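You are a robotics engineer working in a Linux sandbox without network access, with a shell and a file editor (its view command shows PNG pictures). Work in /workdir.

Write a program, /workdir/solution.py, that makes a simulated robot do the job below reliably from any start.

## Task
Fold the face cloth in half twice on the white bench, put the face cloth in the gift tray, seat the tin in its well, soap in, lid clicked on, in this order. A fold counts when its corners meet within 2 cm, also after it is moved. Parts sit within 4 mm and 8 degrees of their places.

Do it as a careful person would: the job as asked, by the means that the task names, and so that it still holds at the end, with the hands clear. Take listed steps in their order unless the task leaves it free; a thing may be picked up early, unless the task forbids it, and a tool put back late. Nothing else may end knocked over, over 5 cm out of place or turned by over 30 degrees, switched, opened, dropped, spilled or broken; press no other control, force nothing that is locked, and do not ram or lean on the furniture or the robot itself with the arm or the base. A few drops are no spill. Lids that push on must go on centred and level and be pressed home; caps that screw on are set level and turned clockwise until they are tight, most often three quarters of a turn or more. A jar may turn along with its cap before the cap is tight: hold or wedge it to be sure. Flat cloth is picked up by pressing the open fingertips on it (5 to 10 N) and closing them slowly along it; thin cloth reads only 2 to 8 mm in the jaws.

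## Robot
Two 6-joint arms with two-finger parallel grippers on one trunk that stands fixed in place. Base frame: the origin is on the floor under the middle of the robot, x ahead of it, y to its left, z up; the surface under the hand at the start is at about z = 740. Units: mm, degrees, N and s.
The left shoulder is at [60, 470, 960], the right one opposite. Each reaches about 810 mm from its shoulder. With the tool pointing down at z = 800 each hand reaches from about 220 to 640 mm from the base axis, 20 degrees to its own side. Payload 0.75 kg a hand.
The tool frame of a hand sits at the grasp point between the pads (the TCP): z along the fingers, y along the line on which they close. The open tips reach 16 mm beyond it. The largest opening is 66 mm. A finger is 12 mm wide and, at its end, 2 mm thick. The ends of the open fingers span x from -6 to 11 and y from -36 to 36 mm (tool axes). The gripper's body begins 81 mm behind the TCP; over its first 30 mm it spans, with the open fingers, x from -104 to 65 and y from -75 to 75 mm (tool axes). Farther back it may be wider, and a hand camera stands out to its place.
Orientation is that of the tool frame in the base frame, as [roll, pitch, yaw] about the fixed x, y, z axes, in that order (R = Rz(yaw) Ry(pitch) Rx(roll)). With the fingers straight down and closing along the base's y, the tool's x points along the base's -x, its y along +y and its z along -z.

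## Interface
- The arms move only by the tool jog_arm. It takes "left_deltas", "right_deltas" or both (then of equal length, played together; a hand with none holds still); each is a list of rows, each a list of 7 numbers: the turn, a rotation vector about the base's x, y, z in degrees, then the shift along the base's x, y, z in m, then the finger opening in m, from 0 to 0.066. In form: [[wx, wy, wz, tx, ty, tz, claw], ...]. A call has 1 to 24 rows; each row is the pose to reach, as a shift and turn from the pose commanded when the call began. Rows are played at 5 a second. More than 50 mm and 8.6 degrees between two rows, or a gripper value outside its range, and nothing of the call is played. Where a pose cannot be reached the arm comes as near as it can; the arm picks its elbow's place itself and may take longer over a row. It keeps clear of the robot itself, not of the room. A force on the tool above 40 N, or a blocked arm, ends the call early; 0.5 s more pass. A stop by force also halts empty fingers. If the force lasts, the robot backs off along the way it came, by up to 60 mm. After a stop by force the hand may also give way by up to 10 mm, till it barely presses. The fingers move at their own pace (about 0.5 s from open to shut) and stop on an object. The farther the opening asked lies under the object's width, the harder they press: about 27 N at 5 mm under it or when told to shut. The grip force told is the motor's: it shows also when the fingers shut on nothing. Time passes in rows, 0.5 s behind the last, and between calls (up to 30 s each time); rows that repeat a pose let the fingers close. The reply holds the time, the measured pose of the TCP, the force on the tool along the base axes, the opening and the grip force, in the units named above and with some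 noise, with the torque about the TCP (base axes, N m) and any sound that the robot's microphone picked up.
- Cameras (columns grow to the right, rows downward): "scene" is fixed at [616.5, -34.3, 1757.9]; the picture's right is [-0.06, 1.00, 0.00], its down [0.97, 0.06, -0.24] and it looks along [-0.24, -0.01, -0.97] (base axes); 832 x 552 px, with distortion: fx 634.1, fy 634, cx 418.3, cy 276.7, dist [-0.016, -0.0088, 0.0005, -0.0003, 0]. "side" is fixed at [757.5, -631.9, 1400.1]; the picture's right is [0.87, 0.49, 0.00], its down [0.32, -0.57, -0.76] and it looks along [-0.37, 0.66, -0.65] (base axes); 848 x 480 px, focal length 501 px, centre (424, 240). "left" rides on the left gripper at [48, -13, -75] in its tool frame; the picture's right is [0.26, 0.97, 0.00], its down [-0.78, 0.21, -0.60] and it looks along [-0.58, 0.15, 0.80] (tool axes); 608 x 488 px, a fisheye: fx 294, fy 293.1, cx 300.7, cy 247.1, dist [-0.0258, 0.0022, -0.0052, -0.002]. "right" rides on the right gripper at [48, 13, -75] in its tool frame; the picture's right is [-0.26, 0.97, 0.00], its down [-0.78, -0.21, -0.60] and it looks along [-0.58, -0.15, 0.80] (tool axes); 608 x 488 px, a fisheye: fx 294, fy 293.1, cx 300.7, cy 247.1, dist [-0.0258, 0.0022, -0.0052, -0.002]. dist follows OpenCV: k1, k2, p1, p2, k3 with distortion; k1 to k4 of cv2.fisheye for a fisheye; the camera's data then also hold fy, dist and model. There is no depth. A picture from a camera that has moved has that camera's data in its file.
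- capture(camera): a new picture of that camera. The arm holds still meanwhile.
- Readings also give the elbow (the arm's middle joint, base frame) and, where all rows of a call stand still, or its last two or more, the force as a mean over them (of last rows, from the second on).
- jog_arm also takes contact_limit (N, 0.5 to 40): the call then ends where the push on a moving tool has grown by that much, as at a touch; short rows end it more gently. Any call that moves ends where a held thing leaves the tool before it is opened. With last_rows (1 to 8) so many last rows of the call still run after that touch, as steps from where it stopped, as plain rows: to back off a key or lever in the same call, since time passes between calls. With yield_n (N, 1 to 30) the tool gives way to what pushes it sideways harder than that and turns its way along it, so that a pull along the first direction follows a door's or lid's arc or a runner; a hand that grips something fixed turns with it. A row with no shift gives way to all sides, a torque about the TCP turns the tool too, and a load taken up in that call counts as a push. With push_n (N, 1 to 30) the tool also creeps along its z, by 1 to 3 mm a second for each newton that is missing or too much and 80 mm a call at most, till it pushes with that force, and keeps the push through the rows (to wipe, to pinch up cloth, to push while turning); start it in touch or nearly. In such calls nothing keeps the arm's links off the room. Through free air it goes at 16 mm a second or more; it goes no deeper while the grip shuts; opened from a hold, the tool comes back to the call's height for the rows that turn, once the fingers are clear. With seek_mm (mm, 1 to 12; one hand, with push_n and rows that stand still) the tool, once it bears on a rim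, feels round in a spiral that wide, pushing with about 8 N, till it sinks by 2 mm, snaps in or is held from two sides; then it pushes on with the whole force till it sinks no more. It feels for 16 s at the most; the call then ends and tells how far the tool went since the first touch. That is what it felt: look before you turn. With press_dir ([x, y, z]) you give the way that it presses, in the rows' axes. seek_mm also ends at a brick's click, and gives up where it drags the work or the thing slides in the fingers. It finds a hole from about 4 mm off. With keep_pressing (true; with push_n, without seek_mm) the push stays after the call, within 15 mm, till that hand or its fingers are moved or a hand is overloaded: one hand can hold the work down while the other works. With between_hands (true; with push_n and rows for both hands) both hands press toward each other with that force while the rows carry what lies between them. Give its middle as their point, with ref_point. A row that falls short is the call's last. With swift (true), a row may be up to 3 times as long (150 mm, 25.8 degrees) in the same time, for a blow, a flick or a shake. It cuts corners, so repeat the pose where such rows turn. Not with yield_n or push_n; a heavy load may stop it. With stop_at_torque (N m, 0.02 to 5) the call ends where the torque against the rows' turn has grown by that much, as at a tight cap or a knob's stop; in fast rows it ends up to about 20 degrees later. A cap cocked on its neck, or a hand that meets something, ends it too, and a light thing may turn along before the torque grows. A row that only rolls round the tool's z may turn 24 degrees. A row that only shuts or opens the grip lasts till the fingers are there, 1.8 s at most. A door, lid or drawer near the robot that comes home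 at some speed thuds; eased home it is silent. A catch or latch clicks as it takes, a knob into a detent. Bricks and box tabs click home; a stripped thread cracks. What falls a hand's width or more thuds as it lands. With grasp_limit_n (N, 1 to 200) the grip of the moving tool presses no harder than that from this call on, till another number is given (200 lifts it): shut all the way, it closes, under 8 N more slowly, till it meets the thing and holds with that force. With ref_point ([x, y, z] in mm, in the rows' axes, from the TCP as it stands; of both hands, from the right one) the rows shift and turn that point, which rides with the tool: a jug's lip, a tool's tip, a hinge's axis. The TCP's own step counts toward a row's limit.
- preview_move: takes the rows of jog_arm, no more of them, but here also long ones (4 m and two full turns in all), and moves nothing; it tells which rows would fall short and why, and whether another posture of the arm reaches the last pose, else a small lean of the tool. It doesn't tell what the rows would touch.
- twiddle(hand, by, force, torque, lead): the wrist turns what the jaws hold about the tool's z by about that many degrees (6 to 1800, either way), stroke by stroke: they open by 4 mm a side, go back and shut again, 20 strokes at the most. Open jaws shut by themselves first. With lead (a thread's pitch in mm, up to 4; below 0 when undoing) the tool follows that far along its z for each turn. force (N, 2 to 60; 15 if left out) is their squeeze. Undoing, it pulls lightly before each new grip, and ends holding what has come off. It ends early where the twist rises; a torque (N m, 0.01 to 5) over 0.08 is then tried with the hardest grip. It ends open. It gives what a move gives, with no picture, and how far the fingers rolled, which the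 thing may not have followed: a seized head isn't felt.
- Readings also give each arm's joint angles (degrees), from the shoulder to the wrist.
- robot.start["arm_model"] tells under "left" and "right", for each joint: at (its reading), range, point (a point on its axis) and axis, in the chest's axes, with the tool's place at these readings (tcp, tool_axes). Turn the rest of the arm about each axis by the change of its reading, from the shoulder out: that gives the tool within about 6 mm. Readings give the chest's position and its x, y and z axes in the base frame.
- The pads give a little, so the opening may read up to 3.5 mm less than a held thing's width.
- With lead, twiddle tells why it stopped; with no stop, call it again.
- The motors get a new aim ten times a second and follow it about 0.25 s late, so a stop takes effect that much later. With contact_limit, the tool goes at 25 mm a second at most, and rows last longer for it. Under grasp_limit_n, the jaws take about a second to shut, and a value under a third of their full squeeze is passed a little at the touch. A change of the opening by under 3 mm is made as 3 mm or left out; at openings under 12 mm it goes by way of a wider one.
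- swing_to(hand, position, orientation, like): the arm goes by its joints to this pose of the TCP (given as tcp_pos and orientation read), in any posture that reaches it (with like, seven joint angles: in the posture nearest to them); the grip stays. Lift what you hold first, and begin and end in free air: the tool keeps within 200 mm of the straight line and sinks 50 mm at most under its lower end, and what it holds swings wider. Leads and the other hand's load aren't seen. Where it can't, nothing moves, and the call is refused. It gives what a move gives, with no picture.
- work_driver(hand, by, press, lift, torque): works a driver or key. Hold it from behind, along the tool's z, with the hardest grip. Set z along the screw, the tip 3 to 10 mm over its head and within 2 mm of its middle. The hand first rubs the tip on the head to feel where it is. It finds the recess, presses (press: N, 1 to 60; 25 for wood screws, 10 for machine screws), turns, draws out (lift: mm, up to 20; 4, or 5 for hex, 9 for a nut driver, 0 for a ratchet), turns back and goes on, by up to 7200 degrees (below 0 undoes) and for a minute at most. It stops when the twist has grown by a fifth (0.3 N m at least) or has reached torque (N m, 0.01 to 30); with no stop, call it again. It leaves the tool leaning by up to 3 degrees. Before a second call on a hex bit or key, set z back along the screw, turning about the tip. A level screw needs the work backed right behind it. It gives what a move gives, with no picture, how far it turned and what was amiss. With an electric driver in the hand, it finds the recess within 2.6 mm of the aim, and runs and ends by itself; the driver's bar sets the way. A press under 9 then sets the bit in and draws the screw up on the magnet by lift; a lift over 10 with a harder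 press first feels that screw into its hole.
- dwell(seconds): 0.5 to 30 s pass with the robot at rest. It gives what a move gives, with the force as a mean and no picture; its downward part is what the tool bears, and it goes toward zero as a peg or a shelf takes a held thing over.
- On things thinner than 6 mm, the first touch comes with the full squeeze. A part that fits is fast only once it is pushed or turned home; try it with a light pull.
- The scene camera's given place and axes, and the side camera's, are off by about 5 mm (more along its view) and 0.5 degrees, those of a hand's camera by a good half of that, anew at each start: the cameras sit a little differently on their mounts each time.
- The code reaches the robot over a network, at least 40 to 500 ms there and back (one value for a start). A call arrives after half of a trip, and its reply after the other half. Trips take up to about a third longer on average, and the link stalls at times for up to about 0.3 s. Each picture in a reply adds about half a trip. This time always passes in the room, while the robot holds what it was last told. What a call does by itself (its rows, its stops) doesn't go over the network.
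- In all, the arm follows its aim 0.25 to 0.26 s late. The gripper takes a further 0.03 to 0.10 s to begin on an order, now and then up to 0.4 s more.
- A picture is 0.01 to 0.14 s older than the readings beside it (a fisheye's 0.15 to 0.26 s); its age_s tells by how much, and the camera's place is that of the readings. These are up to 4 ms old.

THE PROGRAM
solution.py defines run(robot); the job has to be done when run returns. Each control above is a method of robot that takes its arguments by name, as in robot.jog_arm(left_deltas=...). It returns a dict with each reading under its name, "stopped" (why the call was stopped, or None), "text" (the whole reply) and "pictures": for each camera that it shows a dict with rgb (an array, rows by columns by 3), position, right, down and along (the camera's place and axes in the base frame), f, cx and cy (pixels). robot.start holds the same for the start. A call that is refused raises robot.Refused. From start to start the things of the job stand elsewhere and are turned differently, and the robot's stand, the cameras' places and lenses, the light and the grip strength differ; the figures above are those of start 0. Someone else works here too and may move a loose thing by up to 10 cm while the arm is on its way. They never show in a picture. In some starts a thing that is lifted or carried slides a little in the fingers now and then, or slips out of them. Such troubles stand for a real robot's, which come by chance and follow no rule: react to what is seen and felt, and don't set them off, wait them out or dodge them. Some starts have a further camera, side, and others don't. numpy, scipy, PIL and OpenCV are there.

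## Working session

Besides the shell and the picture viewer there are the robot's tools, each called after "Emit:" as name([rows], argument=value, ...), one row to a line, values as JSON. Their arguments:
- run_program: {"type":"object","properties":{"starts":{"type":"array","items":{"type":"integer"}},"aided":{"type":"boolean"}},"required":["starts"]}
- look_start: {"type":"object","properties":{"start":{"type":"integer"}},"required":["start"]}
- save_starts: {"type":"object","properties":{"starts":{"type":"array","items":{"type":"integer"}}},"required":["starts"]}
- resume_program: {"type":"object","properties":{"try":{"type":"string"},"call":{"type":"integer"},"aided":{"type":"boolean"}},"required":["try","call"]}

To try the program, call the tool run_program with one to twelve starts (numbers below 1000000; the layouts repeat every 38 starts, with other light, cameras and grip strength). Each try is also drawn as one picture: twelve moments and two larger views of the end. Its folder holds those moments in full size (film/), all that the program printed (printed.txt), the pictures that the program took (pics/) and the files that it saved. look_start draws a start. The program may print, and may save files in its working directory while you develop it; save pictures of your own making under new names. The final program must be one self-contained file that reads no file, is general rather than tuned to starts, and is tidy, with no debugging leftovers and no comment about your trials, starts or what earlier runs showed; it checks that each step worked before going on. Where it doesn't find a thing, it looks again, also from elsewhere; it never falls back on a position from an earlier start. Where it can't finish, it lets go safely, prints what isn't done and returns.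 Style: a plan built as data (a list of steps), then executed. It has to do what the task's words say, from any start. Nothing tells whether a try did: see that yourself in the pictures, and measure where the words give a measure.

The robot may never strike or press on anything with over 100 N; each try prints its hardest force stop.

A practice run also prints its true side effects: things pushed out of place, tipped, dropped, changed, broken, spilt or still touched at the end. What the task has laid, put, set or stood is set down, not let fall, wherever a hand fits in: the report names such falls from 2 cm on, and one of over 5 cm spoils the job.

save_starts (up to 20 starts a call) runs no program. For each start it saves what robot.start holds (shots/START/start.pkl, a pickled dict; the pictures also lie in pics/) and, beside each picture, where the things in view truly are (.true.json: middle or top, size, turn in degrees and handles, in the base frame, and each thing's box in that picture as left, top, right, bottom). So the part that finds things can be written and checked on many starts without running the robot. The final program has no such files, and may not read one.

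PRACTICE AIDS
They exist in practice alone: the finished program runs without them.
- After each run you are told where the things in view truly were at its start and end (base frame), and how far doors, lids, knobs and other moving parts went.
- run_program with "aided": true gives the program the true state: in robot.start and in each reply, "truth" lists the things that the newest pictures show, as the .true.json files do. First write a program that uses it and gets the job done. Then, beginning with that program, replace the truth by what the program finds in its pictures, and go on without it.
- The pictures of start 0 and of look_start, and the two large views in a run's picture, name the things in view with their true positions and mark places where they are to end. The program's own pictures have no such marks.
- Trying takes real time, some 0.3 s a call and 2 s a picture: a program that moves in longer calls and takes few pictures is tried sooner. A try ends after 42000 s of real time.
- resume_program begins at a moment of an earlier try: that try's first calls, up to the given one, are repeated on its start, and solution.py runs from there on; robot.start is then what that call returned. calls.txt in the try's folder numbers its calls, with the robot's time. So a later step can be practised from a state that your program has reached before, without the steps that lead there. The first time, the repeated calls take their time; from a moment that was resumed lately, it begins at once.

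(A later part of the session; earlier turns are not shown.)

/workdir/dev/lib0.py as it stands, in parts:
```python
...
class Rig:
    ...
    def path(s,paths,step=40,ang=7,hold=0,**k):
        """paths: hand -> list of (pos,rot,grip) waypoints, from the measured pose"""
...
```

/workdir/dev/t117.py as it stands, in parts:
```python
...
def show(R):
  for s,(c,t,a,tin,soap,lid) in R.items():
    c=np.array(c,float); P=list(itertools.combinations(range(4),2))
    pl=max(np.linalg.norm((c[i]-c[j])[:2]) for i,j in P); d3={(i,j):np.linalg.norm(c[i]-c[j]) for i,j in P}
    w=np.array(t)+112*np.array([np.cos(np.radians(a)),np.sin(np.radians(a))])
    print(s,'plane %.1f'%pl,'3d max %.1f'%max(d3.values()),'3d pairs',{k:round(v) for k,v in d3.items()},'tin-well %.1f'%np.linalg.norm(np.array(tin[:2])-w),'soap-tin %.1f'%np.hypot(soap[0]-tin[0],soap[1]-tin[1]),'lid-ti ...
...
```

Emit:
run_program(starts=[284,285,286,287,288,289,290,291,292,293,294,295])

```text
start 284: the program ran to its end; ended at 417 s after 192 calls; force stops 0; side effects: none; picture: runs/079_start284/film.png
truly, at the start (base frame, mm): face cloth middle [524.0, -122.0, 743.0], its own corners [[344.0, 8.0, 743.0], [394.0, -290.0, 743.0], [694.0, -246.0, 743.0], [644.0, 52.0, 743.0]], 100% lying open; white bench top [730.0, 290.0, 740.0], turned -90.0 degrees; gift tray top [631.0, 326.0, 745.0], turned -85.0 degrees; gift tray middle [634.0, 289.0, 754.0], turned -85.0 degrees; soap tin middle [391.0, 443.0, 760.0], turned 78.0 degrees; round soap middle [410.0, 316.0, 758.0], turned 91.0 degrees; soap tin lid middle [388.0, 181.0, 751.0], turned 86.0 degrees; tin board middle [410.0, 316.0, 743.0], turned -89.0 degrees
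truly, at the end (base frame, mm): face cloth middle [627.0, 324.0, 759.0], its own corners [[558.0, 392.0, 754.0], [556.0, 391.0, 759.0], [566.0, 389.0, 770.0], [561.0, 390.0, 748.0]], 27% lying open; white bench top [730.0, 290.0, 740.0], turned -90.0 degrees; gift tray top [629.0, 328.0, 745.0], turned -85.0 degrees; gift tray middle [632.0, 290.0, 754.0], turned -85.0 degrees; soap tin middle [640.0, 179.0, 759.0], turned 117.0 degrees; round soap middle [640.0, 178.0, 760.0], turned 142.0 degrees; soap tin lid middle [640.0, 179.0, 770.0], turned 154.0 degrees; tin board middle [410.0, 316.0, 743.0], turned -89.0 degrees; folded yellow t-shirt middle [553.0, 656.0, 775.0], turned -89.0 degrees; folded yellow t-shirt middle [570.0, 661.0, 755.0], turned -91.0 degrees; shirt board middle [560.0, 660.0, 743.0], turned -90.0 degrees
All done.

start 285: the program ran to its end; ended at 387 s after 192 calls; force stops 0; side effects: none; picture: runs/079_start285/film.png
truly, at the start (base frame, mm): face cloth middle [516.0, -221.0, 743.0], its own corners [[322.0, -114.0, 743.0], [407.0, -404.0, 743.0], [700.0, -324.0, 743.0], [615.0, -34.0, 743.0]], 100% lying open; white bench top [680.0, 190.0, 740.0], turned -90.0 degrees; gift tray top [551.0, 244.0, 745.0], turned -92.0 degrees; gift tray middle [550.0, 207.0, 754.0], turned -92.0 degrees; soap tin middle [325.0, 294.0, 760.0], turned -153.0 degrees; round soap middle [359.0, 213.0, 758.0], turned 89.0 degrees; soap tin lid middle [340.0, 73.0, 752.0], turned -76.0 degrees; tin board middle [359.0, 213.0, 743.0], turned -91.0 degrees; folded yellow t-shirt middle [504.0, 556.0, 775.0], turned -89.0 degrees; folded yellow t-shirt middle [521.0, 561.0, 755.0], turned -91.0 degrees; shirt board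 middle [510.0, 560.0, 743.0], turned -90.0 degrees
truly, at the end (base frame, mm): face cloth middle [547.0, 242.0, 759.0], its own corners [[493.0, 322.0, 755.0], [489.0, 321.0, 760.0], [489.0, 310.0, 770.0], [492.0, 318.0, 748.0]], 27% lying open; white bench top [680.0, 190.0, 740.0], turned -90.0 degrees; gift tray top [551.0, 243.0, 745.0], turned -92.0 degrees; gift tray middle [550.0, 206.0, 754.0], turned -92.0 degrees; soap tin middle [544.0, 94.0, 759.0], turned -72.0 degrees; round soap middle [545.0, 95.0, 760.0], turned 152.0 degrees; soap tin lid middle [544.0, 94.0, 770.0], turned -63.0 degrees; folded yellow t-shirt middle [504.0, 556.0, 775.0], turned -89.0 degrees; folded yellow t-shirt middle [521.0, 561.0, 755.0], turned -91.0 degrees; shirt board middle [510.0, 560.0, 743.0], turned -90.0 degrees; tin board middle [359.0, 213.0, 743.0], turned -91.0 degrees
set the lid on the tin: the lid has moved
set the lid on the tin: not achieved in this attempt
All done.

start 286: the program ran to its end; ended at 308 s after 174 calls; force stops 0; side effects: none; picture: runs/079_start286/film.png
truly, at the start (base frame, mm): face cloth middle [559.0, -143.0, 743.0], its own corners [[406.0, 17.0, 743.0], [400.0, -285.0, 743.0], [703.0, -296.0, 743.0], [709.0, 5.0, 743.0]], 100% lying open; white bench top [680.0, 190.0, 740.0], turned -90.0 degrees; gift tray top [574.0, 228.0, 745.0], turned -74.0 degrees; gift tray middle [584.0, 192.0, 754.0], turned -74.0 degrees; soap tin middle [312.0, 326.0, 759.0], turned -169.0 degrees; round soap middle [355.0, 215.0, 758.0], turned 87.0 degrees; soap tin lid middle [351.0, 126.0, 752.0], turned 87.0 degrees; tin board middle [355.0, 215.0, 743.0], turned -93.0 degrees; folded yellow t-shirt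 middle [504.0, 556.0, 775.0], turned -89.0 degrees
truly, at the end (base frame, mm): face cloth middle [575.0, 230.0, 759.0], its own corners [[499.0, 291.0, 754.0], [495.0, 289.0, 759.0], [508.0, 293.0, 771.0], [499.0, 286.0, 748.0]], 27% lying open; white bench top [680.0, 190.0, 740.0], turned -90.0 degrees; gift tray top [573.0, 229.0, 745.0], turned -74.0 degrees; gift tray middle [583.0, 192.0, 754.0], turned -74.0 degrees; soap tin middle [612.0, 85.0, 759.0], turned -63.0 degrees; round soap middle [611.0, 86.0, 760.0], turned 160.0 degrees; soap tin lid middle [612.0, 85.0, 770.0], turned 169.0 degrees; folded yellow t-shirt middle [504.0, 556.0, 775.0], turned -89.0 degrees; folded yellow t-shirt middle [521.0, 561.0, 755.0], turned -91.0 degrees; shirt board middle [510.0, 560.0, 743.0], turned -90.0 degrees; tin board middle [355.0, 216.0, 743.0], turned -93.0 degrees
All done.

start 287: the program ran to its end; ended at 346 s after 179 calls; force stops 0; side effects: none; picture: runs/079_start287/film.png
truly, at the start (base frame, mm): face cloth middle [504.0, -21.0, 743.0], its own corners [[371.0, 157.0, 743.0], [328.0, -142.0, 743.0], [628.0, -191.0, 743.0], [671.0, 108.0, 743.0]], 100% lying open; white bench top [680.0, 340.0, 740.0], turned -90.0 degrees; gift tray top [582.0, 378.0, 745.0], turned -105.0 degrees; gift tray middle [573.0, 342.0, 754.0], turned -105.0 degrees; soap tin middle [313.0, 426.0, 759.0], turned -143.0 degrees; round soap middle [361.0, 349.0, 758.0], turned 91.0 degrees; soap tin lid middle [307.0, 266.0, 751.0], turned -110.0 degrees; tin board middle [361.0, 349.0, 743.0], turned -89.0 degrees; folded yellow t-shirt middle [504.0, 706.0, 775.0], turned -89.0 degrees; folded yellow t-shirt middle [521.0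, 711.0, 755.0], turned -91.0 degrees; shirt board middle [510.0, 710.0, 743.0], turned -90.0 degrees
truly, at the end (base frame, mm): face cloth middle [580.0, 376.0, 759.0], its own corners [[534.0, 458.0, 758.0], [533.0, 459.0, 764.0], [538.0, 454.0, 781.0], [539.0, 461.0, 748.0]], 27% lying open; white bench top [680.0, 340.0, 740.0], turned -90.0 degrees; gift tray top [582.0, 378.0, 745.0], turned -105.0 degrees; gift tray middle [573.0, 342.0, 754.0], turned -105.0 degrees; soap tin middle [544.0, 232.0, 759.0], turned -61.0 degrees; round soap middle [545.0, 231.0, 760.0], turned 143.0 degrees; soap tin lid middle [544.0, 232.0, 770.0], turned 1.0 degrees; tin board middle [361.0, 349.0, 743.0], turned -90.0 degrees; folded yellow t-shirt middle [504.0, 706.0, 775.0], turned -89.0 degrees; folded yellow t-shirt middle [521.0, 711.0, 755.0], turned -91.0 degrees; shirt board middle [510.0, 710.0, 743.0], turned -90.0 degrees
All done.

start 288: the program ran to its end; ended at 349 s after 186 calls; force stops 0; side effects: none; picture: runs/079_start288/film.png
truly, at the start (base frame, mm): face cloth middle [517.0, -96.0, 743.0], its own corners [[343.0, 41.0, 743.0], [379.0, -259.0, 743.0], [681.0, -228.0, 743.0], [645.0, 72.0, 743.0]], 100% lying open; white bench top [680.0, 240.0, 740.0], turned -90.0 degrees; gift tray top [559.0, 285.0, 745.0], turned -95.0 degrees; gift tray middle [555.0, 247.0, 754.0], turned -95.0 degrees; soap tin middle [339.0, 369.0, 760.0], turned -118.0 degrees; round soap middle [361.0, 247.0, 758.0], turned 92.0 degrees; soap tin lid middle [337.0, 126.0, 752.0], turned 68.0 degrees; tin board middle [361.0, 247.0, 743.0], turned -88.0 degrees; folded yellow t-shirt middle [504.0, 606.0, 775.0], turned -89.0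 degrees; folded yellow t-shirt middle [521.0, 611.0, 755.0], turned -91.0 degrees
truly, at the end (base frame, mm): face cloth middle [557.0, 285.0, 759.0], its own corners [[500.0, 360.0, 755.0], [492.0, 358.0, 759.0], [500.0, 356.0, 770.0], [502.0, 359.0, 748.0]], 27% lying open; white bench top [680.0, 240.0, 740.0], turned -90.0 degrees; gift tray top [557.0, 286.0, 745.0], turned -96.0 degrees; gift tray middle [554.0, 248.0, 754.0], turned -96.0 degrees; soap tin middle [541.0, 138.0, 759.0], turned -51.0 degrees; round soap middle [541.0, 139.0, 760.0], turned 27.0 degrees; soap tin lid middle [541.0, 138.0, 770.0], turned 65.0 degrees; folded yellow t-shirt middle [504.0, 606.0, 775.0], turned -89.0 degrees; folded yellow t-shirt middle [521.0, 611.0, 755.0], turned -91.0 degrees; shirt board middle [510.0, 610.0, 743.0], turned -90.0 degrees; tin board middle [361.0, 247.0, 743.0], turned -89.0 degrees
put the soap in the tin: the soap has moved
put the soap in the tin: not achieved in this attempt
All done.

start 289: the program ran to its end; ended at 290 s after 177 calls; force stops 0; side effects: none; picture: runs/079_start289/film.png
truly, at the start (base frame, mm): face cloth middle [467.0, -146.0, 743.0], its own corners [[287.0, -17.0, 743.0], [337.0, -315.0, 743.0], [638.0, -270.0, 743.0], [587.0, 28.0, 743.0]], 100% lying open; white bench top [680.0, 190.0, 740.0], turned -90.0 degrees; gift tray top [546.0, 251.0, 745.0], turned -90.0 degrees; gift tray middle [546.0, 213.0, 754.0], turned -90.0 degrees; soap tin middle [311.0, 321.0, 758.0], turned -91.0 degrees; round soap middle [364.0, 214.0, 758.0], turned 90.0 degrees; soap tin lid middle [316.0, 144.0, 752.0], turned -168.0 degrees; tin board middle [364.0, 214.0, 743.0], turned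 -90.0 degrees; folded yellow t-shirt middle [504.0, 556.0, 775.0], turned -89.0 degrees
truly, at the end (base frame, mm): face cloth middle [554.0, 252.0, 756.0], its own corners [[472.0, 317.0, 756.0], [516.0, 334.0, 755.0], [518.0, 324.0, 763.0], [484.0, 341.0, 748.0]], 32% lying open; white bench top [680.0, 190.0, 740.0], turned -90.0 degrees; gift tray top [545.0, 251.0, 745.0], turned -90.0 degrees; gift tray middle [545.0, 214.0, 754.0], turned -90.0 degrees; soap tin middle [544.0, 102.0, 759.0], turned 3.0 degrees; round soap middle [544.0, 102.0, 760.0], turned 33.0 degrees; soap tin lid middle [544.0, 102.0, 770.0], turned 148.0 degrees; folded yellow t-shirt middle [504.0, 556.0, 775.0], turned -89.0 degrees; folded yellow t-shirt middle [521.0, 561.0, 755.0], turned -91.0 degrees; shirt board middle [510.0, 560.0, 743.0], turned -90.0 degrees; tin board middle [364.0, 214.0, 743.0], turned -90.0 degrees
All done.

start 290: the program ran to its end; ended at 292 s after 165 calls; force stops 0; side effects: none; picture: runs/079_start290/film.png
truly, at the start (base frame, mm): face cloth middle [525.0, -134.0, 743.0], its own corners [[320.0, -49.0, 743.0], [437.0, -328.0, 743.0], [719.0, -215.0, 743.0], [602.0, 63.0, 743.0]], 100% lying open; white bench top [680.0, 240.0, 740.0], turned -90.0 degrees; gift tray top [542.0, 279.0, 745.0], turned -87.0 degrees; gift tray middle [544.0, 242.0, 754.0], turned -87.0 degrees; soap tin middle [318.0, 389.0, 759.0], turned -126.0 degrees; round soap middle [366.0, 255.0, 758.0], turned 90.0 degrees; soap tin lid middle [352.0, 175.0, 752.0], turned 71.0 degrees; tin board middle [366.0, 255.0, 743.0], turned -90.0 degrees; folded yellow t-shirt middle [504.0, 606.0, 775.0], turned -89.0 degrees; folded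 yellow t-shirt middle [521.0, 611.0, 755.0], turned -91.0 degrees; shirt board middle [510.0, 610.0, 743.0], turned -90.0 degrees
truly, at the end (base frame, mm): face cloth middle [543.0, 279.0, 759.0], its own corners [[479.0, 349.0, 753.0], [474.0, 353.0, 758.0], [477.0, 353.0, 768.0], [488.0, 344.0, 748.0]], 27% lying open; white bench top [680.0, 240.0, 740.0], turned -90.0 degrees; gift tray top [542.0, 280.0, 745.0], turned -87.0 degrees; gift tray middle [544.0, 242.0, 754.0], turned -87.0 degrees; soap tin middle [549.0, 131.0, 759.0], turned -44.0 degrees; round soap middle [549.0, 131.0, 760.0], turned 152.0 degrees; soap tin lid middle [549.0, 131.0, 770.0], turned 145.0 degrees; folded yellow t-shirt middle [504.0, 606.0, 775.0], turned -89.0 degrees; folded yellow t-shirt middle [521.0, 611.0, 755.0], turned -91.0 degrees; shirt board middle [510.0, 610.0, 743.0], turned -90.0 degrees; tin board middle [366.0, 255.0, 743.0], turned -90.0 degrees
All done.

start 291: the program ran to its end; ended at 330 s after 164 calls; force stops 0; side effects: none; picture: runs/079_start291/film.png
truly, at the start (base frame, mm): face cloth middle [550.0, -176.0, 743.0], its own corners [[342.0, -100.0, 743.0], [470.0, -374.0, 743.0], [747.0, -251.0, 743.0], [620.0, 23.0, 743.0]], 100% lying open; white bench top [680.0, 190.0, 740.0], turned -90.0 degrees; gift tray top [563.0, 239.0, 745.0], turned -92.0 degrees; gift tray middle [561.0, 201.0, 754.0], turned -92.0 degrees; soap tin middle [333.0, 354.0, 758.0], turned 178.0 degrees; round soap middle [366.0, 205.0, 758.0], turned 90.0 degrees; soap tin lid middle [318.0, 123.0, 752.0], turned 29.0 degrees; tin board middle [366.0, 205.0, 743.0], turned -90.0 degrees; folded yellow t-shirt middle [503.0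, 556.0, 775.0], turned -89.0 degrees; folded yellow t-shirt middle [520.0, 561.0, 755.0], turned -91.0 degrees; shirt board middle [510.0, 560.0, 743.0], turned -90.0 degrees
truly, at the end (base frame, mm): face cloth middle [562.0, 240.0, 759.0], its own corners [[505.0, 320.0, 755.0], [500.0, 318.0, 760.0], [510.0, 311.0, 770.0], [507.0, 315.0, 748.0]], 27% lying open; white bench top [680.0, 190.0, 740.0], turned -90.0 degrees; gift tray top [563.0, 239.0, 745.0], turned -92.0 degrees; gift tray middle [561.0, 201.0, 754.0], turned -92.0 degrees; soap tin middle [555.0, 90.0, 759.0], turned -137.0 degrees; round soap middle [557.0, 89.0, 760.0], turned 154.0 degrees; soap tin lid middle [555.0, 90.0, 770.0], turned 126.0 degrees; folded yellow t-shirt middle [503.0, 556.0, 775.0], turned -89.0 degrees; folded yellow t-shirt middle [520.0, 561.0, 755.0], turned -91.0 degrees; shirt board middle [510.0, 560.0, 743.0], turned -90.0 degrees; tin board middle [366.0, 205.0, 743.0], turned -90.0 degrees
All done.

start 292: the program ran to its end; ended at 305 s after 170 calls; force stops 0; side effects: none; picture: runs/079_start292/film.png
truly, at the start (base frame, mm): face cloth middle [521.0, -64.0, 743.0], its own corners [[360.0, 88.0, 743.0], [369.0, -214.0, 743.0], [673.0, -210.0, 743.0], [663.0, 92.0, 743.0]], 100% lying open; white bench top [680.0, 290.0, 740.0], turned -90.0 degrees; gift tray top [568.0, 325.0, 745.0], turned -91.0 degrees; gift tray middle [567.0, 288.0, 754.0], turned -91.0 degrees; soap tin middle [337.0, 445.0, 760.0], turned -170.0 degrees; round soap middle [355.0, 335.0, 758.0], turned 90.0 degrees; soap tin lid middle [335.0, 206.0, 752.0], turned -51.0 degrees; tin board middle [355.0, 335.0, 743.0], turned -90.0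 degrees; folded yellow t-shirt middle [504.0, 656.0, 775.0], turned -89.0 degrees; folded yellow t-shirt middle [521.0, 661.0, 755.0], turned -91.0 degrees; shirt board middle [510.0, 660.0, 743.0], turned -90.0 degrees
truly, at the end (base frame, mm): face cloth middle [574.0, 329.0, 759.0], its own corners [[503.0, 399.0, 759.0], [499.0, 387.0, 766.0], [505.0, 385.0, 779.0], [509.0, 394.0, 748.0]], 28% lying open; white bench top [680.0, 290.0, 740.0], turned -90.0 degrees; gift tray top [568.0, 325.0, 745.0], turned -91.0 degrees; gift tray middle [567.0, 288.0, 754.0], turned -91.0 degrees; soap tin middle [564.0, 176.0, 759.0], turned -113.0 degrees; round soap middle [563.0, 175.0, 760.0], turned 144.0 degrees; soap tin lid middle [564.0, 176.0, 770.0], turned -57.0 degrees; tin board middle [355.0, 335.0, 743.0], turned -90.0 degrees; folded yellow t-shirt middle [504.0, 656.0, 775.0], turned -89.0 degrees; folded yellow t-shirt middle [521.0, 661.0, 755.0], turned -91.0 degrees; shirt board middle [510.0, 660.0, 743.0], turned -90.0 degrees
All done.

start 293: the program ran to its end; ended at 319 s after 189 calls; force stops 0; side effects: none; picture: runs/079_start293/film.png
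truly, at the start (base frame, mm): face cloth middle [471.0, -132.0, 743.0], its own corners [[305.0, 15.0, 743.0], [324.0, -287.0, 743.0], [628.0, -273.0, 743.0], [608.0, 28.0, 743.0]], 100% lying open; white bench top [680.0, 190.0, 740.0], turned -90.0 degrees; gift tray top [538.0, 258.0, 745.0], turned -89.0 degrees; gift tray middle [538.0, 220.0, 754.0], turned -89.0 degrees; soap tin middle [314.0, 293.0, 758.0], turned 49.0 degrees; round soap middle [366.0, 205.0, 758.0], turned 90.0 degrees; soap tin lid middle [346.0, 118.0, 752.0], turned 8.0 degrees; tin board middle [366.0, 205.0, 743.0], turned -90.0 degrees; folded yellow t-shirt middle [504.0, 556.0, 775.0], turned -89.0 degrees; folded yellow t-shirt middle [521.0, 561.0, 755.0], turned -91.0 degrees; shirt board middle [510.0, 560.0, 743.0], turned -90.0 degrees
truly, at the end (base frame, mm): face cloth middle [539.0, 270.0, 763.0], its own corners [[468.0, 327.0, 754.0], [469.0, 333.0, 763.0], [476.0, 328.0, 780.0], [477.0, 326.0, 748.0]], 24% lying open; white bench top [680.0, 190.0, 740.0], turned -90.0 degrees; gift tray top [538.0, 258.0, 745.0], turned -89.0 degrees; gift tray middle [538.0, 220.0, 754.0], turned -89.0 degrees; soap tin middle [540.0, 109.0, 759.0], turned 148.0 degrees; round soap middle [540.0, 109.0, 760.0], turned 155.0 degrees; soap tin lid middle [540.0, 109.0, 770.0], turned 62.0 degrees; folded yellow t-shirt middle [504.0, 556.0, 775.0], turned -89.0 degrees; folded yellow t-shirt middle [521.0, 561.0, 755.0], turned -91.0 degrees; shirt board middle [510.0, 560.0, 743.0], turned -90.0 degrees; tin board middle [366.0, 205.0, 743.0], turned -90.0 degrees
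All done.

start 294: the program ran to its end; ended at 315 s after 171 calls; force stops 0; side effects: none; picture: runs/079_start294/film.png
truly, at the start (base frame, mm): face cloth middle [498.0, -129.0, 743.0], its own corners [[294.0, -43.0, 743.0], [409.0, -322.0, 743.0], [692.0, -212.0, 743.0], [577.0, 67.0, 743.0]], 100% lying open; white bench top [680.0, 240.0, 740.0], turned -90.0 degrees; gift tray top [566.0, 284.0, 745.0], turned -97.0 degrees; gift tray middle [562.0, 247.0, 754.0], turned -97.0 degrees; soap tin middle [314.0, 328.0, 758.0], turned 11.0 degrees; round soap middle [366.0, 255.0, 758.0], turned 90.0 degrees; soap tin lid middle [366.0, 165.0, 752.0], turned 90.0 degrees; tin board middle [366.0, 255.0, 743.0], turned -90.0 degrees
truly, at the end (base frame, mm): face cloth middle [562.0, 283.0, 759.0], its own corners [[512.0, 360.0, 754.0], [499.0, 359.0, 759.0], [512.0, 365.0, 768.0], [510.0, 361.0, 748.0]], 27% lying open; white bench top [680.0, 240.0, 740.0], turned -90.0 degrees; gift tray top [566.0, 284.0, 745.0], turned -97.0 degrees; gift tray middle [561.0, 247.0, 754.0], turned -97.0 degrees; soap tin middle [546.0, 136.0, 759.0], turned 107.0 degrees; round soap middle [547.0, 136.0, 760.0], turned 152.0 degrees; soap tin lid middle [546.0, 136.0, 770.0], turned 63.0 degrees; folded yellow t-shirt middle [504.0, 606.0, 775.0], turned -89.0 degrees; folded yellow t-shirt middle [521.0, 611.0, 755.0], turned -91.0 degrees; shirt board middle [510.0, 610.0, 743.0], turned -90.0 degrees; tin board middle [366.0, 255.0, 743.0], turned -90.0 degrees
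All done.

start 295: the program ran to its end; ended at 283 s after 170 calls; force stops 0; side effects: none; picture: runs/079_start295/film.png
truly, at the start (base frame, mm): face cloth middle [501.0, -223.0, 743.0], its own corners [[307.0, -116.0, 743.0], [391.0, -406.0, 743.0], [685.0, -326.0, 743.0], [600.0, -37.0, 743.0]], 100% lying open; white bench top [680.0, 190.0, 740.0], turned -90.0 degrees; gift tray top [571.0, 241.0, 745.0], turned -98.0 degrees; gift tray middle [566.0, 204.0, 754.0], turned -98.0 degrees; soap tin middle [301.0, 266.0, 758.0], turned -138.0 degrees; round soap middle [350.0, 175.0, 758.0], turned 86.0 degrees; soap tin lid middle [344.0, 85.0, 752.0], turned 86.0 degrees; tin board middle [350.0, 175.0, 743.0], turned -94.0 degrees; folded yellow t-shirt middle [504.0, 556.0, 775.0], turned -89.0 degrees; folded yellow t-shirt middle [521.0, 561.0, 755.0], turned -91.0 degrees; shirt board middle [510.0, 560.0, 743.0], turned -90.0 degrees
truly, at the end (base frame, mm): face cloth middle [569.0, 241.0, 759.0], its own corners [[515.0, 318.0, 754.0], [513.0, 321.0, 759.0], [515.0, 320.0, 769.0], [516.0, 317.0, 748.0]], 27% lying open; white bench top [680.0, 190.0, 740.0], turned -90.0 degrees; gift tray top [571.0, 241.0, 745.0], turned -98.0 degrees; gift tray middle [566.0, 204.0, 754.0], turned -98.0 degrees; soap tin middle [549.0, 94.0, 759.0], turned -25.0 degrees; round soap middle [549.0, 93.0, 760.0], turned 134.0 degrees; soap tin lid middle [549.0, 94.0, 770.0], turned 143.0 degrees; folded yellow t-shirt middle [504.0, 556.0, 775.0], turned -89.0 degrees; folded yellow t-shirt middle [521.0, 561.0, 755.0], turned -91.0 degrees; shirt board middle [510.0, 560.0, 743.0], turned -90.0 degrees; tin board middle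 [350.0, 175.0, 743.0], turned -94.0 degrees
All done.
```

```bash
cd /workdir; cat > dev/r079.py <<'E'
import sys; sys.path.insert(0,'/workdir/dev')
import t117
t117.show({
284:([[558,392,754],[556,391,759],[566,389,770],[561,390,748]],(632,290),-85,(640,179,759),(640,178,760),(640,179,770)),
285:([[493,322,755],[489,321,760],[489,310,770],[492,318,748]],(550,206),-92,(544,94,759),(545,95,760),(544,94,770)),
286:([[499,291,754],[495,289,759],[508,293,771],[499,286,748]],(583,192),-74,(612,85,759),(611,86,760),(612,85,770)),
287:([[534,458,758],[533,459,764],[538,454,781],[539,461,748]],(573,342),-105,(544,232,759),(545,231,760),(544,232,770)),
288:([[500,360,755],[492,358,759],[500,356,770],[502,359,748]],(554,248),-96,(541,138,759),(541,139,760),(541,138,770)),
289:([[472,317,756],[516,334,755],[518,324,763],[484,341,748]],(545,214),-90,(544,102,759),(544,102,760),(544,102,770)),
290:([[479,349,753],[474,353,758],[477,353,768],[488,344,748]],(544,242),-87,(549,131,759),(549,131,760),(549,131,770)),
291:([[505,320,755],[500,318,760],[510,311,770],[507,315,748]],(561,201),-92,(555,90,759),(557,89,760),(555,90,770)),
292:([[503,399,759],[499,387,766],[505,385,779],[509,394,748]],(567,288),-91,(564,176,759),(563,175,760),(564,176,770)),
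293:([[468,327,754],[469,333,763],[476,328,780],[477,326,748]],(538,220),-89,(540,109,759),(540,109,760),(540,109,770)),
294:([[512,360,754],[499,359,759],[512,365,768],[510,361,748]],(561,247),-97,(546,136,759),(547,136,760),(546,136,770)),
295:([[515,318,754],[513,321,759],[515,320,769],[516,317,748]],(566,204),-98,(549,94,759),(549,93,760),(549,94,770)),
})
E
python3 dev/r079.py; cmp solution.py dev/sol_079.py && echo same; python3 - <<'E'
import cv2,numpy as np,glob
t=[]
for s in (287,289,292,293,284,295):
    f=sorted(glob.glob('/workdir/runs/079_start%d/film/*.png'%s))[-1]; im=cv2.imread(f)
    h=cv2.cvtColor(im,cv2.COLOR_BGR2HSV); m=((h[...,0]>75)&(h[...,0]<105)&(h[...,1]>90)); y,x=[int(np.median(a)) for a in np.nonzero(m)]
    c=cv2.resize(np.pad(im,((120,120),(120,120),(0,0)))[y+20:y+220,x+20:x+220],(430,430),interpolation=cv2.INTER_CUBIC); cv2.putText(c,str(s),(5,25),0,.8,(0,0,255),2); t.append(c)
cv2.imwrite('/workdir/dev/img/a.png',np.vstack([np.hstack(t[:3]),np.hstack(t[3:])]))
E
```

```text
284 plane 10.2 3d max 22.6 3d pairs {(0, 1): 5, (0, 2): 18, (0, 3): 7, (1, 2): 15, (1, 3): 12, (2, 3): 23} tin-well 1.9 soap-tin 1.0 lid-tin 0.0 759 760 770
285 plane 12.6 3d max 23.6 3d pairs {(0, 1): 6, (0, 2): 20, (0, 3): 8, (1, 2): 15, (1, 3): 13, (2, 3): 24} tin-well 2.1 soap-tin 1.4 lid-tin 0.0 759 760 770
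286 plane 13.6 3d max 25.7 3d pairs {(0, 1): 7, (0, 2): 19, (0, 3): 8, (1, 2): 18, (1, 3): 12, (2, 3): 26} tin-well 2.0 soap-tin 1.4 lid-tin 0.0 759 760 770
287 plane 7.1 3d max 33.7 3d pairs {(0, 1): 6, (0, 2): 24, (0, 3): 12, (1, 2): 18, (1, 3): 17, (2, 3): 34} tin-well 1.8 soap-tin 1.4 lid-tin 0.0 759 760 770
288 plane 10.0 3d max 22.3 3d pairs {(0, 1): 9, (0, 2): 16, (0, 3): 7, (1, 2): 14, (1, 3): 15, (2, 3): 22} tin-well 1.9 soap-tin 1.0 lid-tin 0.0 759 760 770
289 plane 47.2 3d max 47.2 3d pairs {(0, 1): 47, (0, 2): 47, (0, 3): 28, (1, 2): 13, (1, 3): 33, (2, 3): 41} tin-well 1.0 soap-tin 0.0 lid-tin 0.0 759 760 770
290 plane 16.6 3d max 24.5 3d pairs {(0, 1): 8, (0, 2): 16, (0, 3): 11, (1, 2): 10, (1, 3): 19, (2, 3): 25} tin-well 1.2 soap-tin 0.0 lid-tin 0.0 759 760 770
291 plane 12.2 3d max 22.6 3d pairs {(0, 1): 7, (0, 2): 18, (0, 3): 9, (1, 2): 16, (1, 3): 14, (2, 3): 23} tin-well 2.3 soap-tin 2.2 lid-tin 0.0 759 760 770
292 plane 14.1 3d max 32.5 3d pairs {(0, 1): 14, (0, 2): 24, (0, 3): 13, (1, 2): 14, (1, 3): 22, (2, 3): 33} tin-well 1.0 soap-tin 1.4 lid-tin 0.0 759 760 770
293 plane 10.6 3d max 32.1 3d pairs {(0, 1): 11, (0, 2): 27, (0, 3): 11, (1, 2): 19, (1, 3): 18, (2, 3): 32} tin-well 1.0 soap-tin 0.0 lid-tin 0.0 759 760 770
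294 plane 14.3 3d max 20.5 3d pairs {(0, 1): 14, (0, 2): 15, (0, 3): 6, (1, 2): 17, (1, 3): 16, (2, 3): 20} tin-well 1.4 soap-tin 1.0 lid-tin 0.0 759 760 770
295 plane 5.0 3d max 21.2 3d pairs {(0, 1): 6, (0, 2): 15, (0, 3): 6, (1, 2): 10, (1, 3): 12, (2, 3): 21} tin-well 1.7 soap-tin 1.0 lid-tin 0.0 759 760 770
same
```

View /workdir/dev/img/a.png

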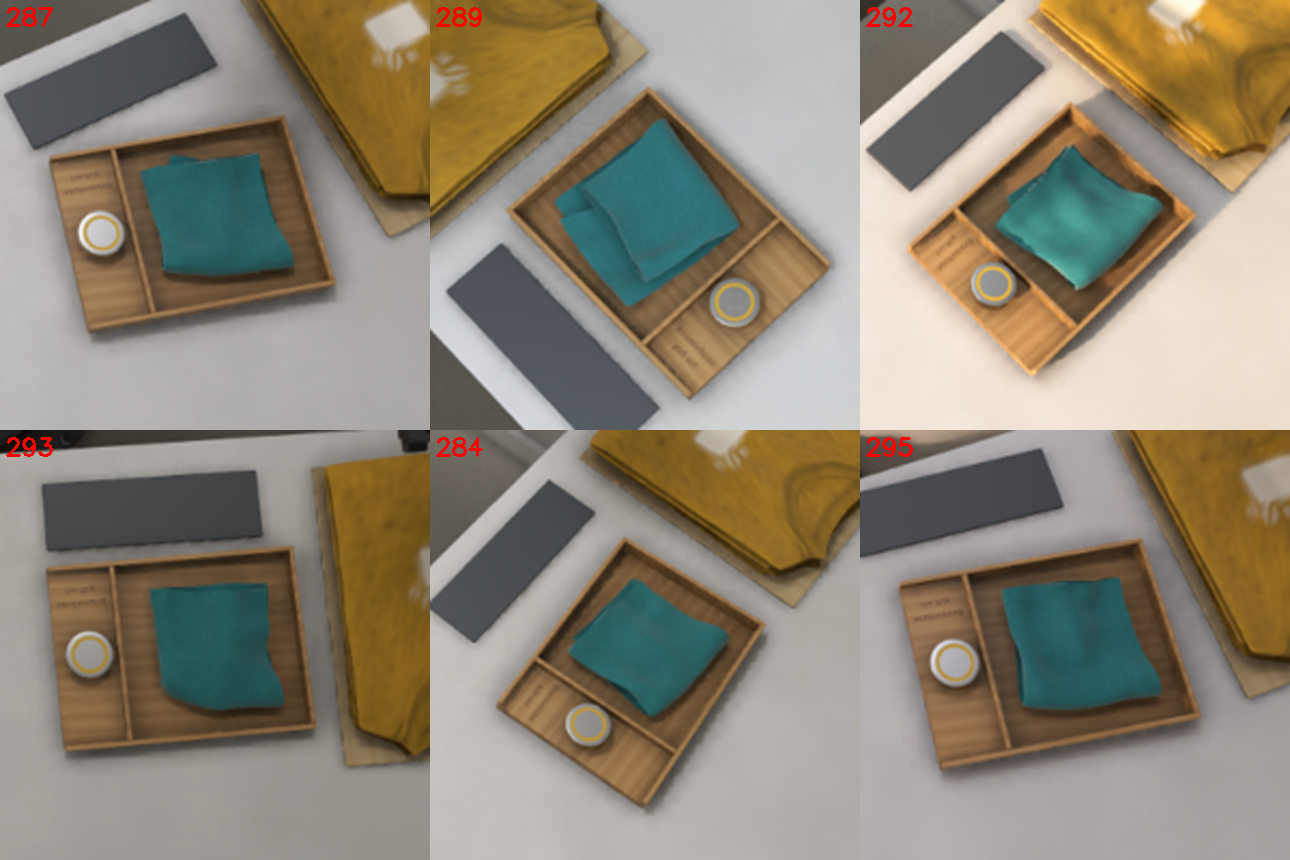

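View /workdir/runs/079_start289/film.png

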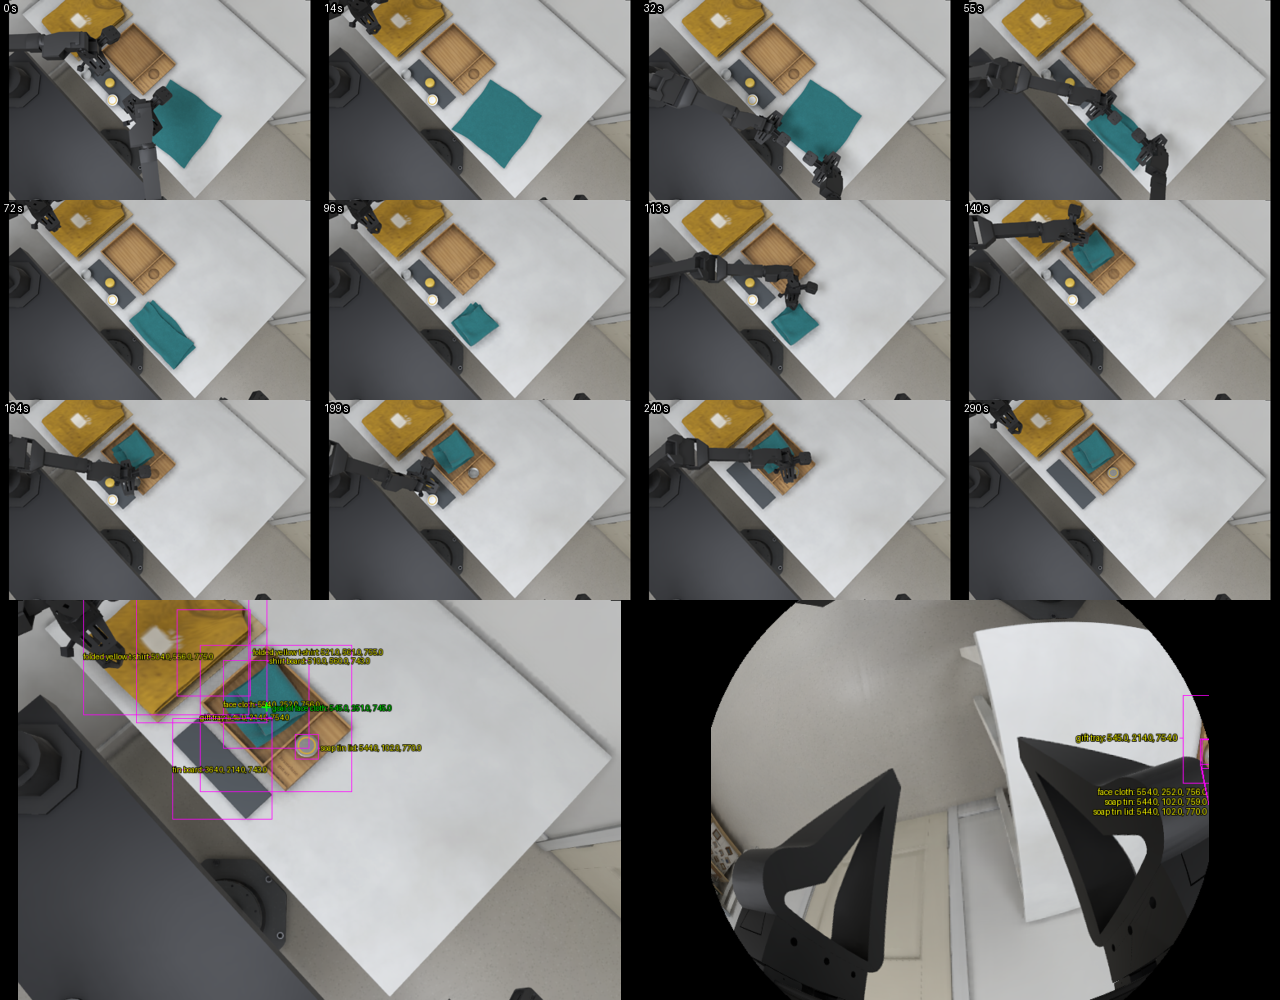

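```bash
cd /workdir; sed -n 92,190p src/g_fold.py; grep -n "def cloth_is_in_tray" -A14 src/g_fold.py; python3 - <<'E'
import glob,cv2,numpy as np,os
fs=sorted(glob.glob('runs/079_start289/pics/*_scene.png'))[2:17]
t=[]
for f in fs:
    im=cv2.imread(f); h=cv2.cvtColor(im,cv2.COLOR_BGR2HSV); m=((h[...,0]>75)&(h[...,0]<105)&(h[...,1]>90)); y,x=[int(np.median(a)) for a in np.nonzero(m)]
    c=cv2.resize(np.pad(im,((130,130),(130,130),(0,0)))[y:y+260,x:x+260],(300,300),interpolation=cv2.INTER_CUBIC); c=np.clip(c*1.5,0,255).astype(np.uint8); cv2.putText(c,os.path.basename(f)[:3],(4,18),0,.6,(255,0,0),2); t.append(c)
while len(t)%5: t.append(t[0]*0)
cv2.imwrite('dev/img/a.png',np.vstack([np.hstack(t[i:i+5]) for i in range(0,len(t),5)]))
E
```

```text
    for hand, corner in zip(HANDS, corners):
        point = edge_point(outline, corner - SIDE[hand] * across * 20, -ahead) + ahead * (FIRST.opening / 2 - FIRST.outside)
        grips[hand] = reaching(rig.arms[hand], point, azimuth_of(ahead) - 90 * SIDE[hand], 10, SIDE[hand] * FIRST.roll)
    rig.follow({hand: [moved(grips[hand], UP * 110)] for hand in HANDS}, opening=FIRST.opening)
    pinch(job, outline, grips, FIRST)
    span = (rig.left.tips - rig.right.tips) @ across - SLACK
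    aside = ((rig.left.tips + rig.right.tips) / 2 - corners[:2].mean(0)) @ across + FIRST.aside
    job.way_down = {hand: [moved(grips[hand], UP * 8)] for hand in HANDS}
    rig.follow({hand: [moved(grips[hand], UP * 45)] for hand in HANDS}, step=15)
    probe(job, "lift1")
    check_hold(job, HANDS, 1.9)

    def hem(middles, azimuth):
        return {hand: [reaching(rig.arms[hand], middle + heading(azimuth + 90 * SIDE[hand]) * span / 2,
                                azimuth - 90 * SIDE[hand], 10) for middle in middles] for hand in HANDS}

    job.way_down = hem([site + (-back - FIRST.short, -CLOTH / 2, height + FIRST.height) for back, height in ARC], 0)
    rig.follow(hem([site + (-169, -CLOTH / 2, 30), site + (-204, -CLOTH / 2, 125)], 0), step=20, hold=1)
    drawn = cloth_outline(rig.look("scene"))
    if drawn is None:
        raise Trouble("the cloth is out of sight")
    far = dict(zip(HANDS, corners_of(drawn, 0)[:1:-1]))
    across = unit(far["left"] - far["right"])
    ahead = np.cross(across, UP)
    goal = level((far["left"] + far["right"]) / 2, BENCH + FIRST.height) - ahead * FIRST.short + across * aside
    probe(job, "drag", (np.array([far["right"], far["left"]]), site))
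    lay_hem(job, hem([goal - ahead * back + UP * height for back, height in ARC], azimuth_of(ahead)), far, ahead)


def lay_hem(job, arcs, far, ahead):
    """Takes the hem along its arcs, follows the far corners where they slide ahead, and lets go."""
    rig, slid = job.rig, dict.fromkeys(HANDS, 0.0)
    shallow = {hand: np.interp(rig.arms[hand].width, [2.65, 2.95], [15, 0]) for hand in HANDS}   # a thin hold unrolls less

    def stations(first):
        return {hand: [moved(pose, ahead * (SKEW[hand] + shallow[hand] + slid[hand])) for pose in arcs[hand][first:]] for hand in HANDS}

    job.way_down = stations(-1)
    rig.go(stations(0), step=20, hold=1)
    for _ in range(4):
        ends = {hand: cloth_end(rig.look(hand), far[hand], ahead, -SIDE[hand] * np.arange(4, 30, 2)) or 0.0 for hand in HANDS}
        note("ends", ends, shallow)
        if max(ends[hand] - slid[hand] for hand in HANDS) < 4:
            break
        slid = {hand: max(ends[hand], slid[hand]) for hand in HANDS}
        rig.go(stations(-2), step=15, hold=1)
    probe(job, "down1", slid)
    job.way_down = {}
    rig.grip(HANDS, FIRST.release)
    rig.follow({hand: [moved(stations(-1)[hand][0], ahead * 5 + UP * 25), arcs[hand][2]] for hand in HANDS}, step=20)


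def fold_across(job):
    """The second fold: the right hand takes the middle of the right edge and lays it on the left one."""
    rig, arm = job.rig, job.rig.right
    outline = survey_cloth(job, 1)
    corners = corners_of(outline)
    probe(job, "fold1", corners)
    across = unit(corners[0] - corners[1])   # along the crease, which unlike the two hems is a single clear line
    ahead = np.cross(across, UP)
    point = edge_point(outline, corners[1] + ahead * CLOTH / 4, -across) + across * (SECOND.opening / 2 - SECOND.outside)
    grip = reaching(arm, point, azimuth_of(ahead), 0, SECOND.roll)
    rig.follow({"right": [moved(grip, UP * 90)], "left": [job.aim("left", corners[3] - across * 10, 220, -15, 25)]},
               opening=SECOND.opening)
    pinch(job, outline, {"right": grip}, SECOND)
    hems = outline[(outline - corners[1]) @ ahead > CLOTH / 3]
    stagger = np.clip(np.ptp(hems @ across) - CLOTH + 1, 0, 14)   # the top layer hides so much of the goal
    offset = (ahead * ((arm.tips - corners[1]) @ ahead - CLOTH / 2 + SECOND.aside) - across * (SECOND.short + 0.7 * stagger)
              + UP * SECOND.height)
    job.way_down = {"right": [moved(grip, UP * 12)]}
    rig.follow({"right": [moved(grip, UP * 35 + across * 20)]}, step=15)
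    probe(job, "lift2")
    check_hold(job, ["right"], 3.8)

    def hem(stations):
        return {"right": [reaching(arm, corner + offset - across * back + UP * height, azimuth_of(ahead))
                          for back, height in stations]}

    corner, rest = level(corners[3], BENCH), ARC[-2:]
    job.way_down = hem(rest)
    rig.follow(hem(((205, 55), (175, 78)) + ARC[:-2]), step=20, hold=1)
    for _ in range(3):
        view = rig.look("left")
        corner = corner + across * (cloth_end(view, corner + UP * 3, across, np.arange(8, 30, 2)) or 0.0)
        corner = corner + ahead * (cloth_end(view, corner + UP * 6, ahead, -np.arange(6, 22, 2)) or 0.0)
        gap = corner + offset - arm.tips
        probe(job, "aim2", (corner, gap))
        if gap @ across < 4.5 and gap[2] > -15:
            break
        rig.follow(hem(rest), step=15, hold=1)
        rest = ARC[-1:]
    probe(job, "down2")
    job.way_down, job.bottom_corner = {}, corner
    rig.grip(["right"], SECOND.release)
    rig.follow(hem(((-5, 25), (40, 90))), step=20)


def cloth_is_halved(job):
    return survey_cloth(job, 1) is not None
320:def cloth_is_in_tray(job):
321-    outline = survey_cloth(job, 2)
322-    update_tray(job, job.scene)
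323-    spread = np.abs(place(inverse(job.tray), outline)[:, :2] - (COMPARTMENT_X, 0)).max(0)
324-    note("in tray", spread)
325-    return np.all(spread < (DIVIDER_X - COMPARTMENT_X + 3, TRAY_HALF[1] - 3))
```

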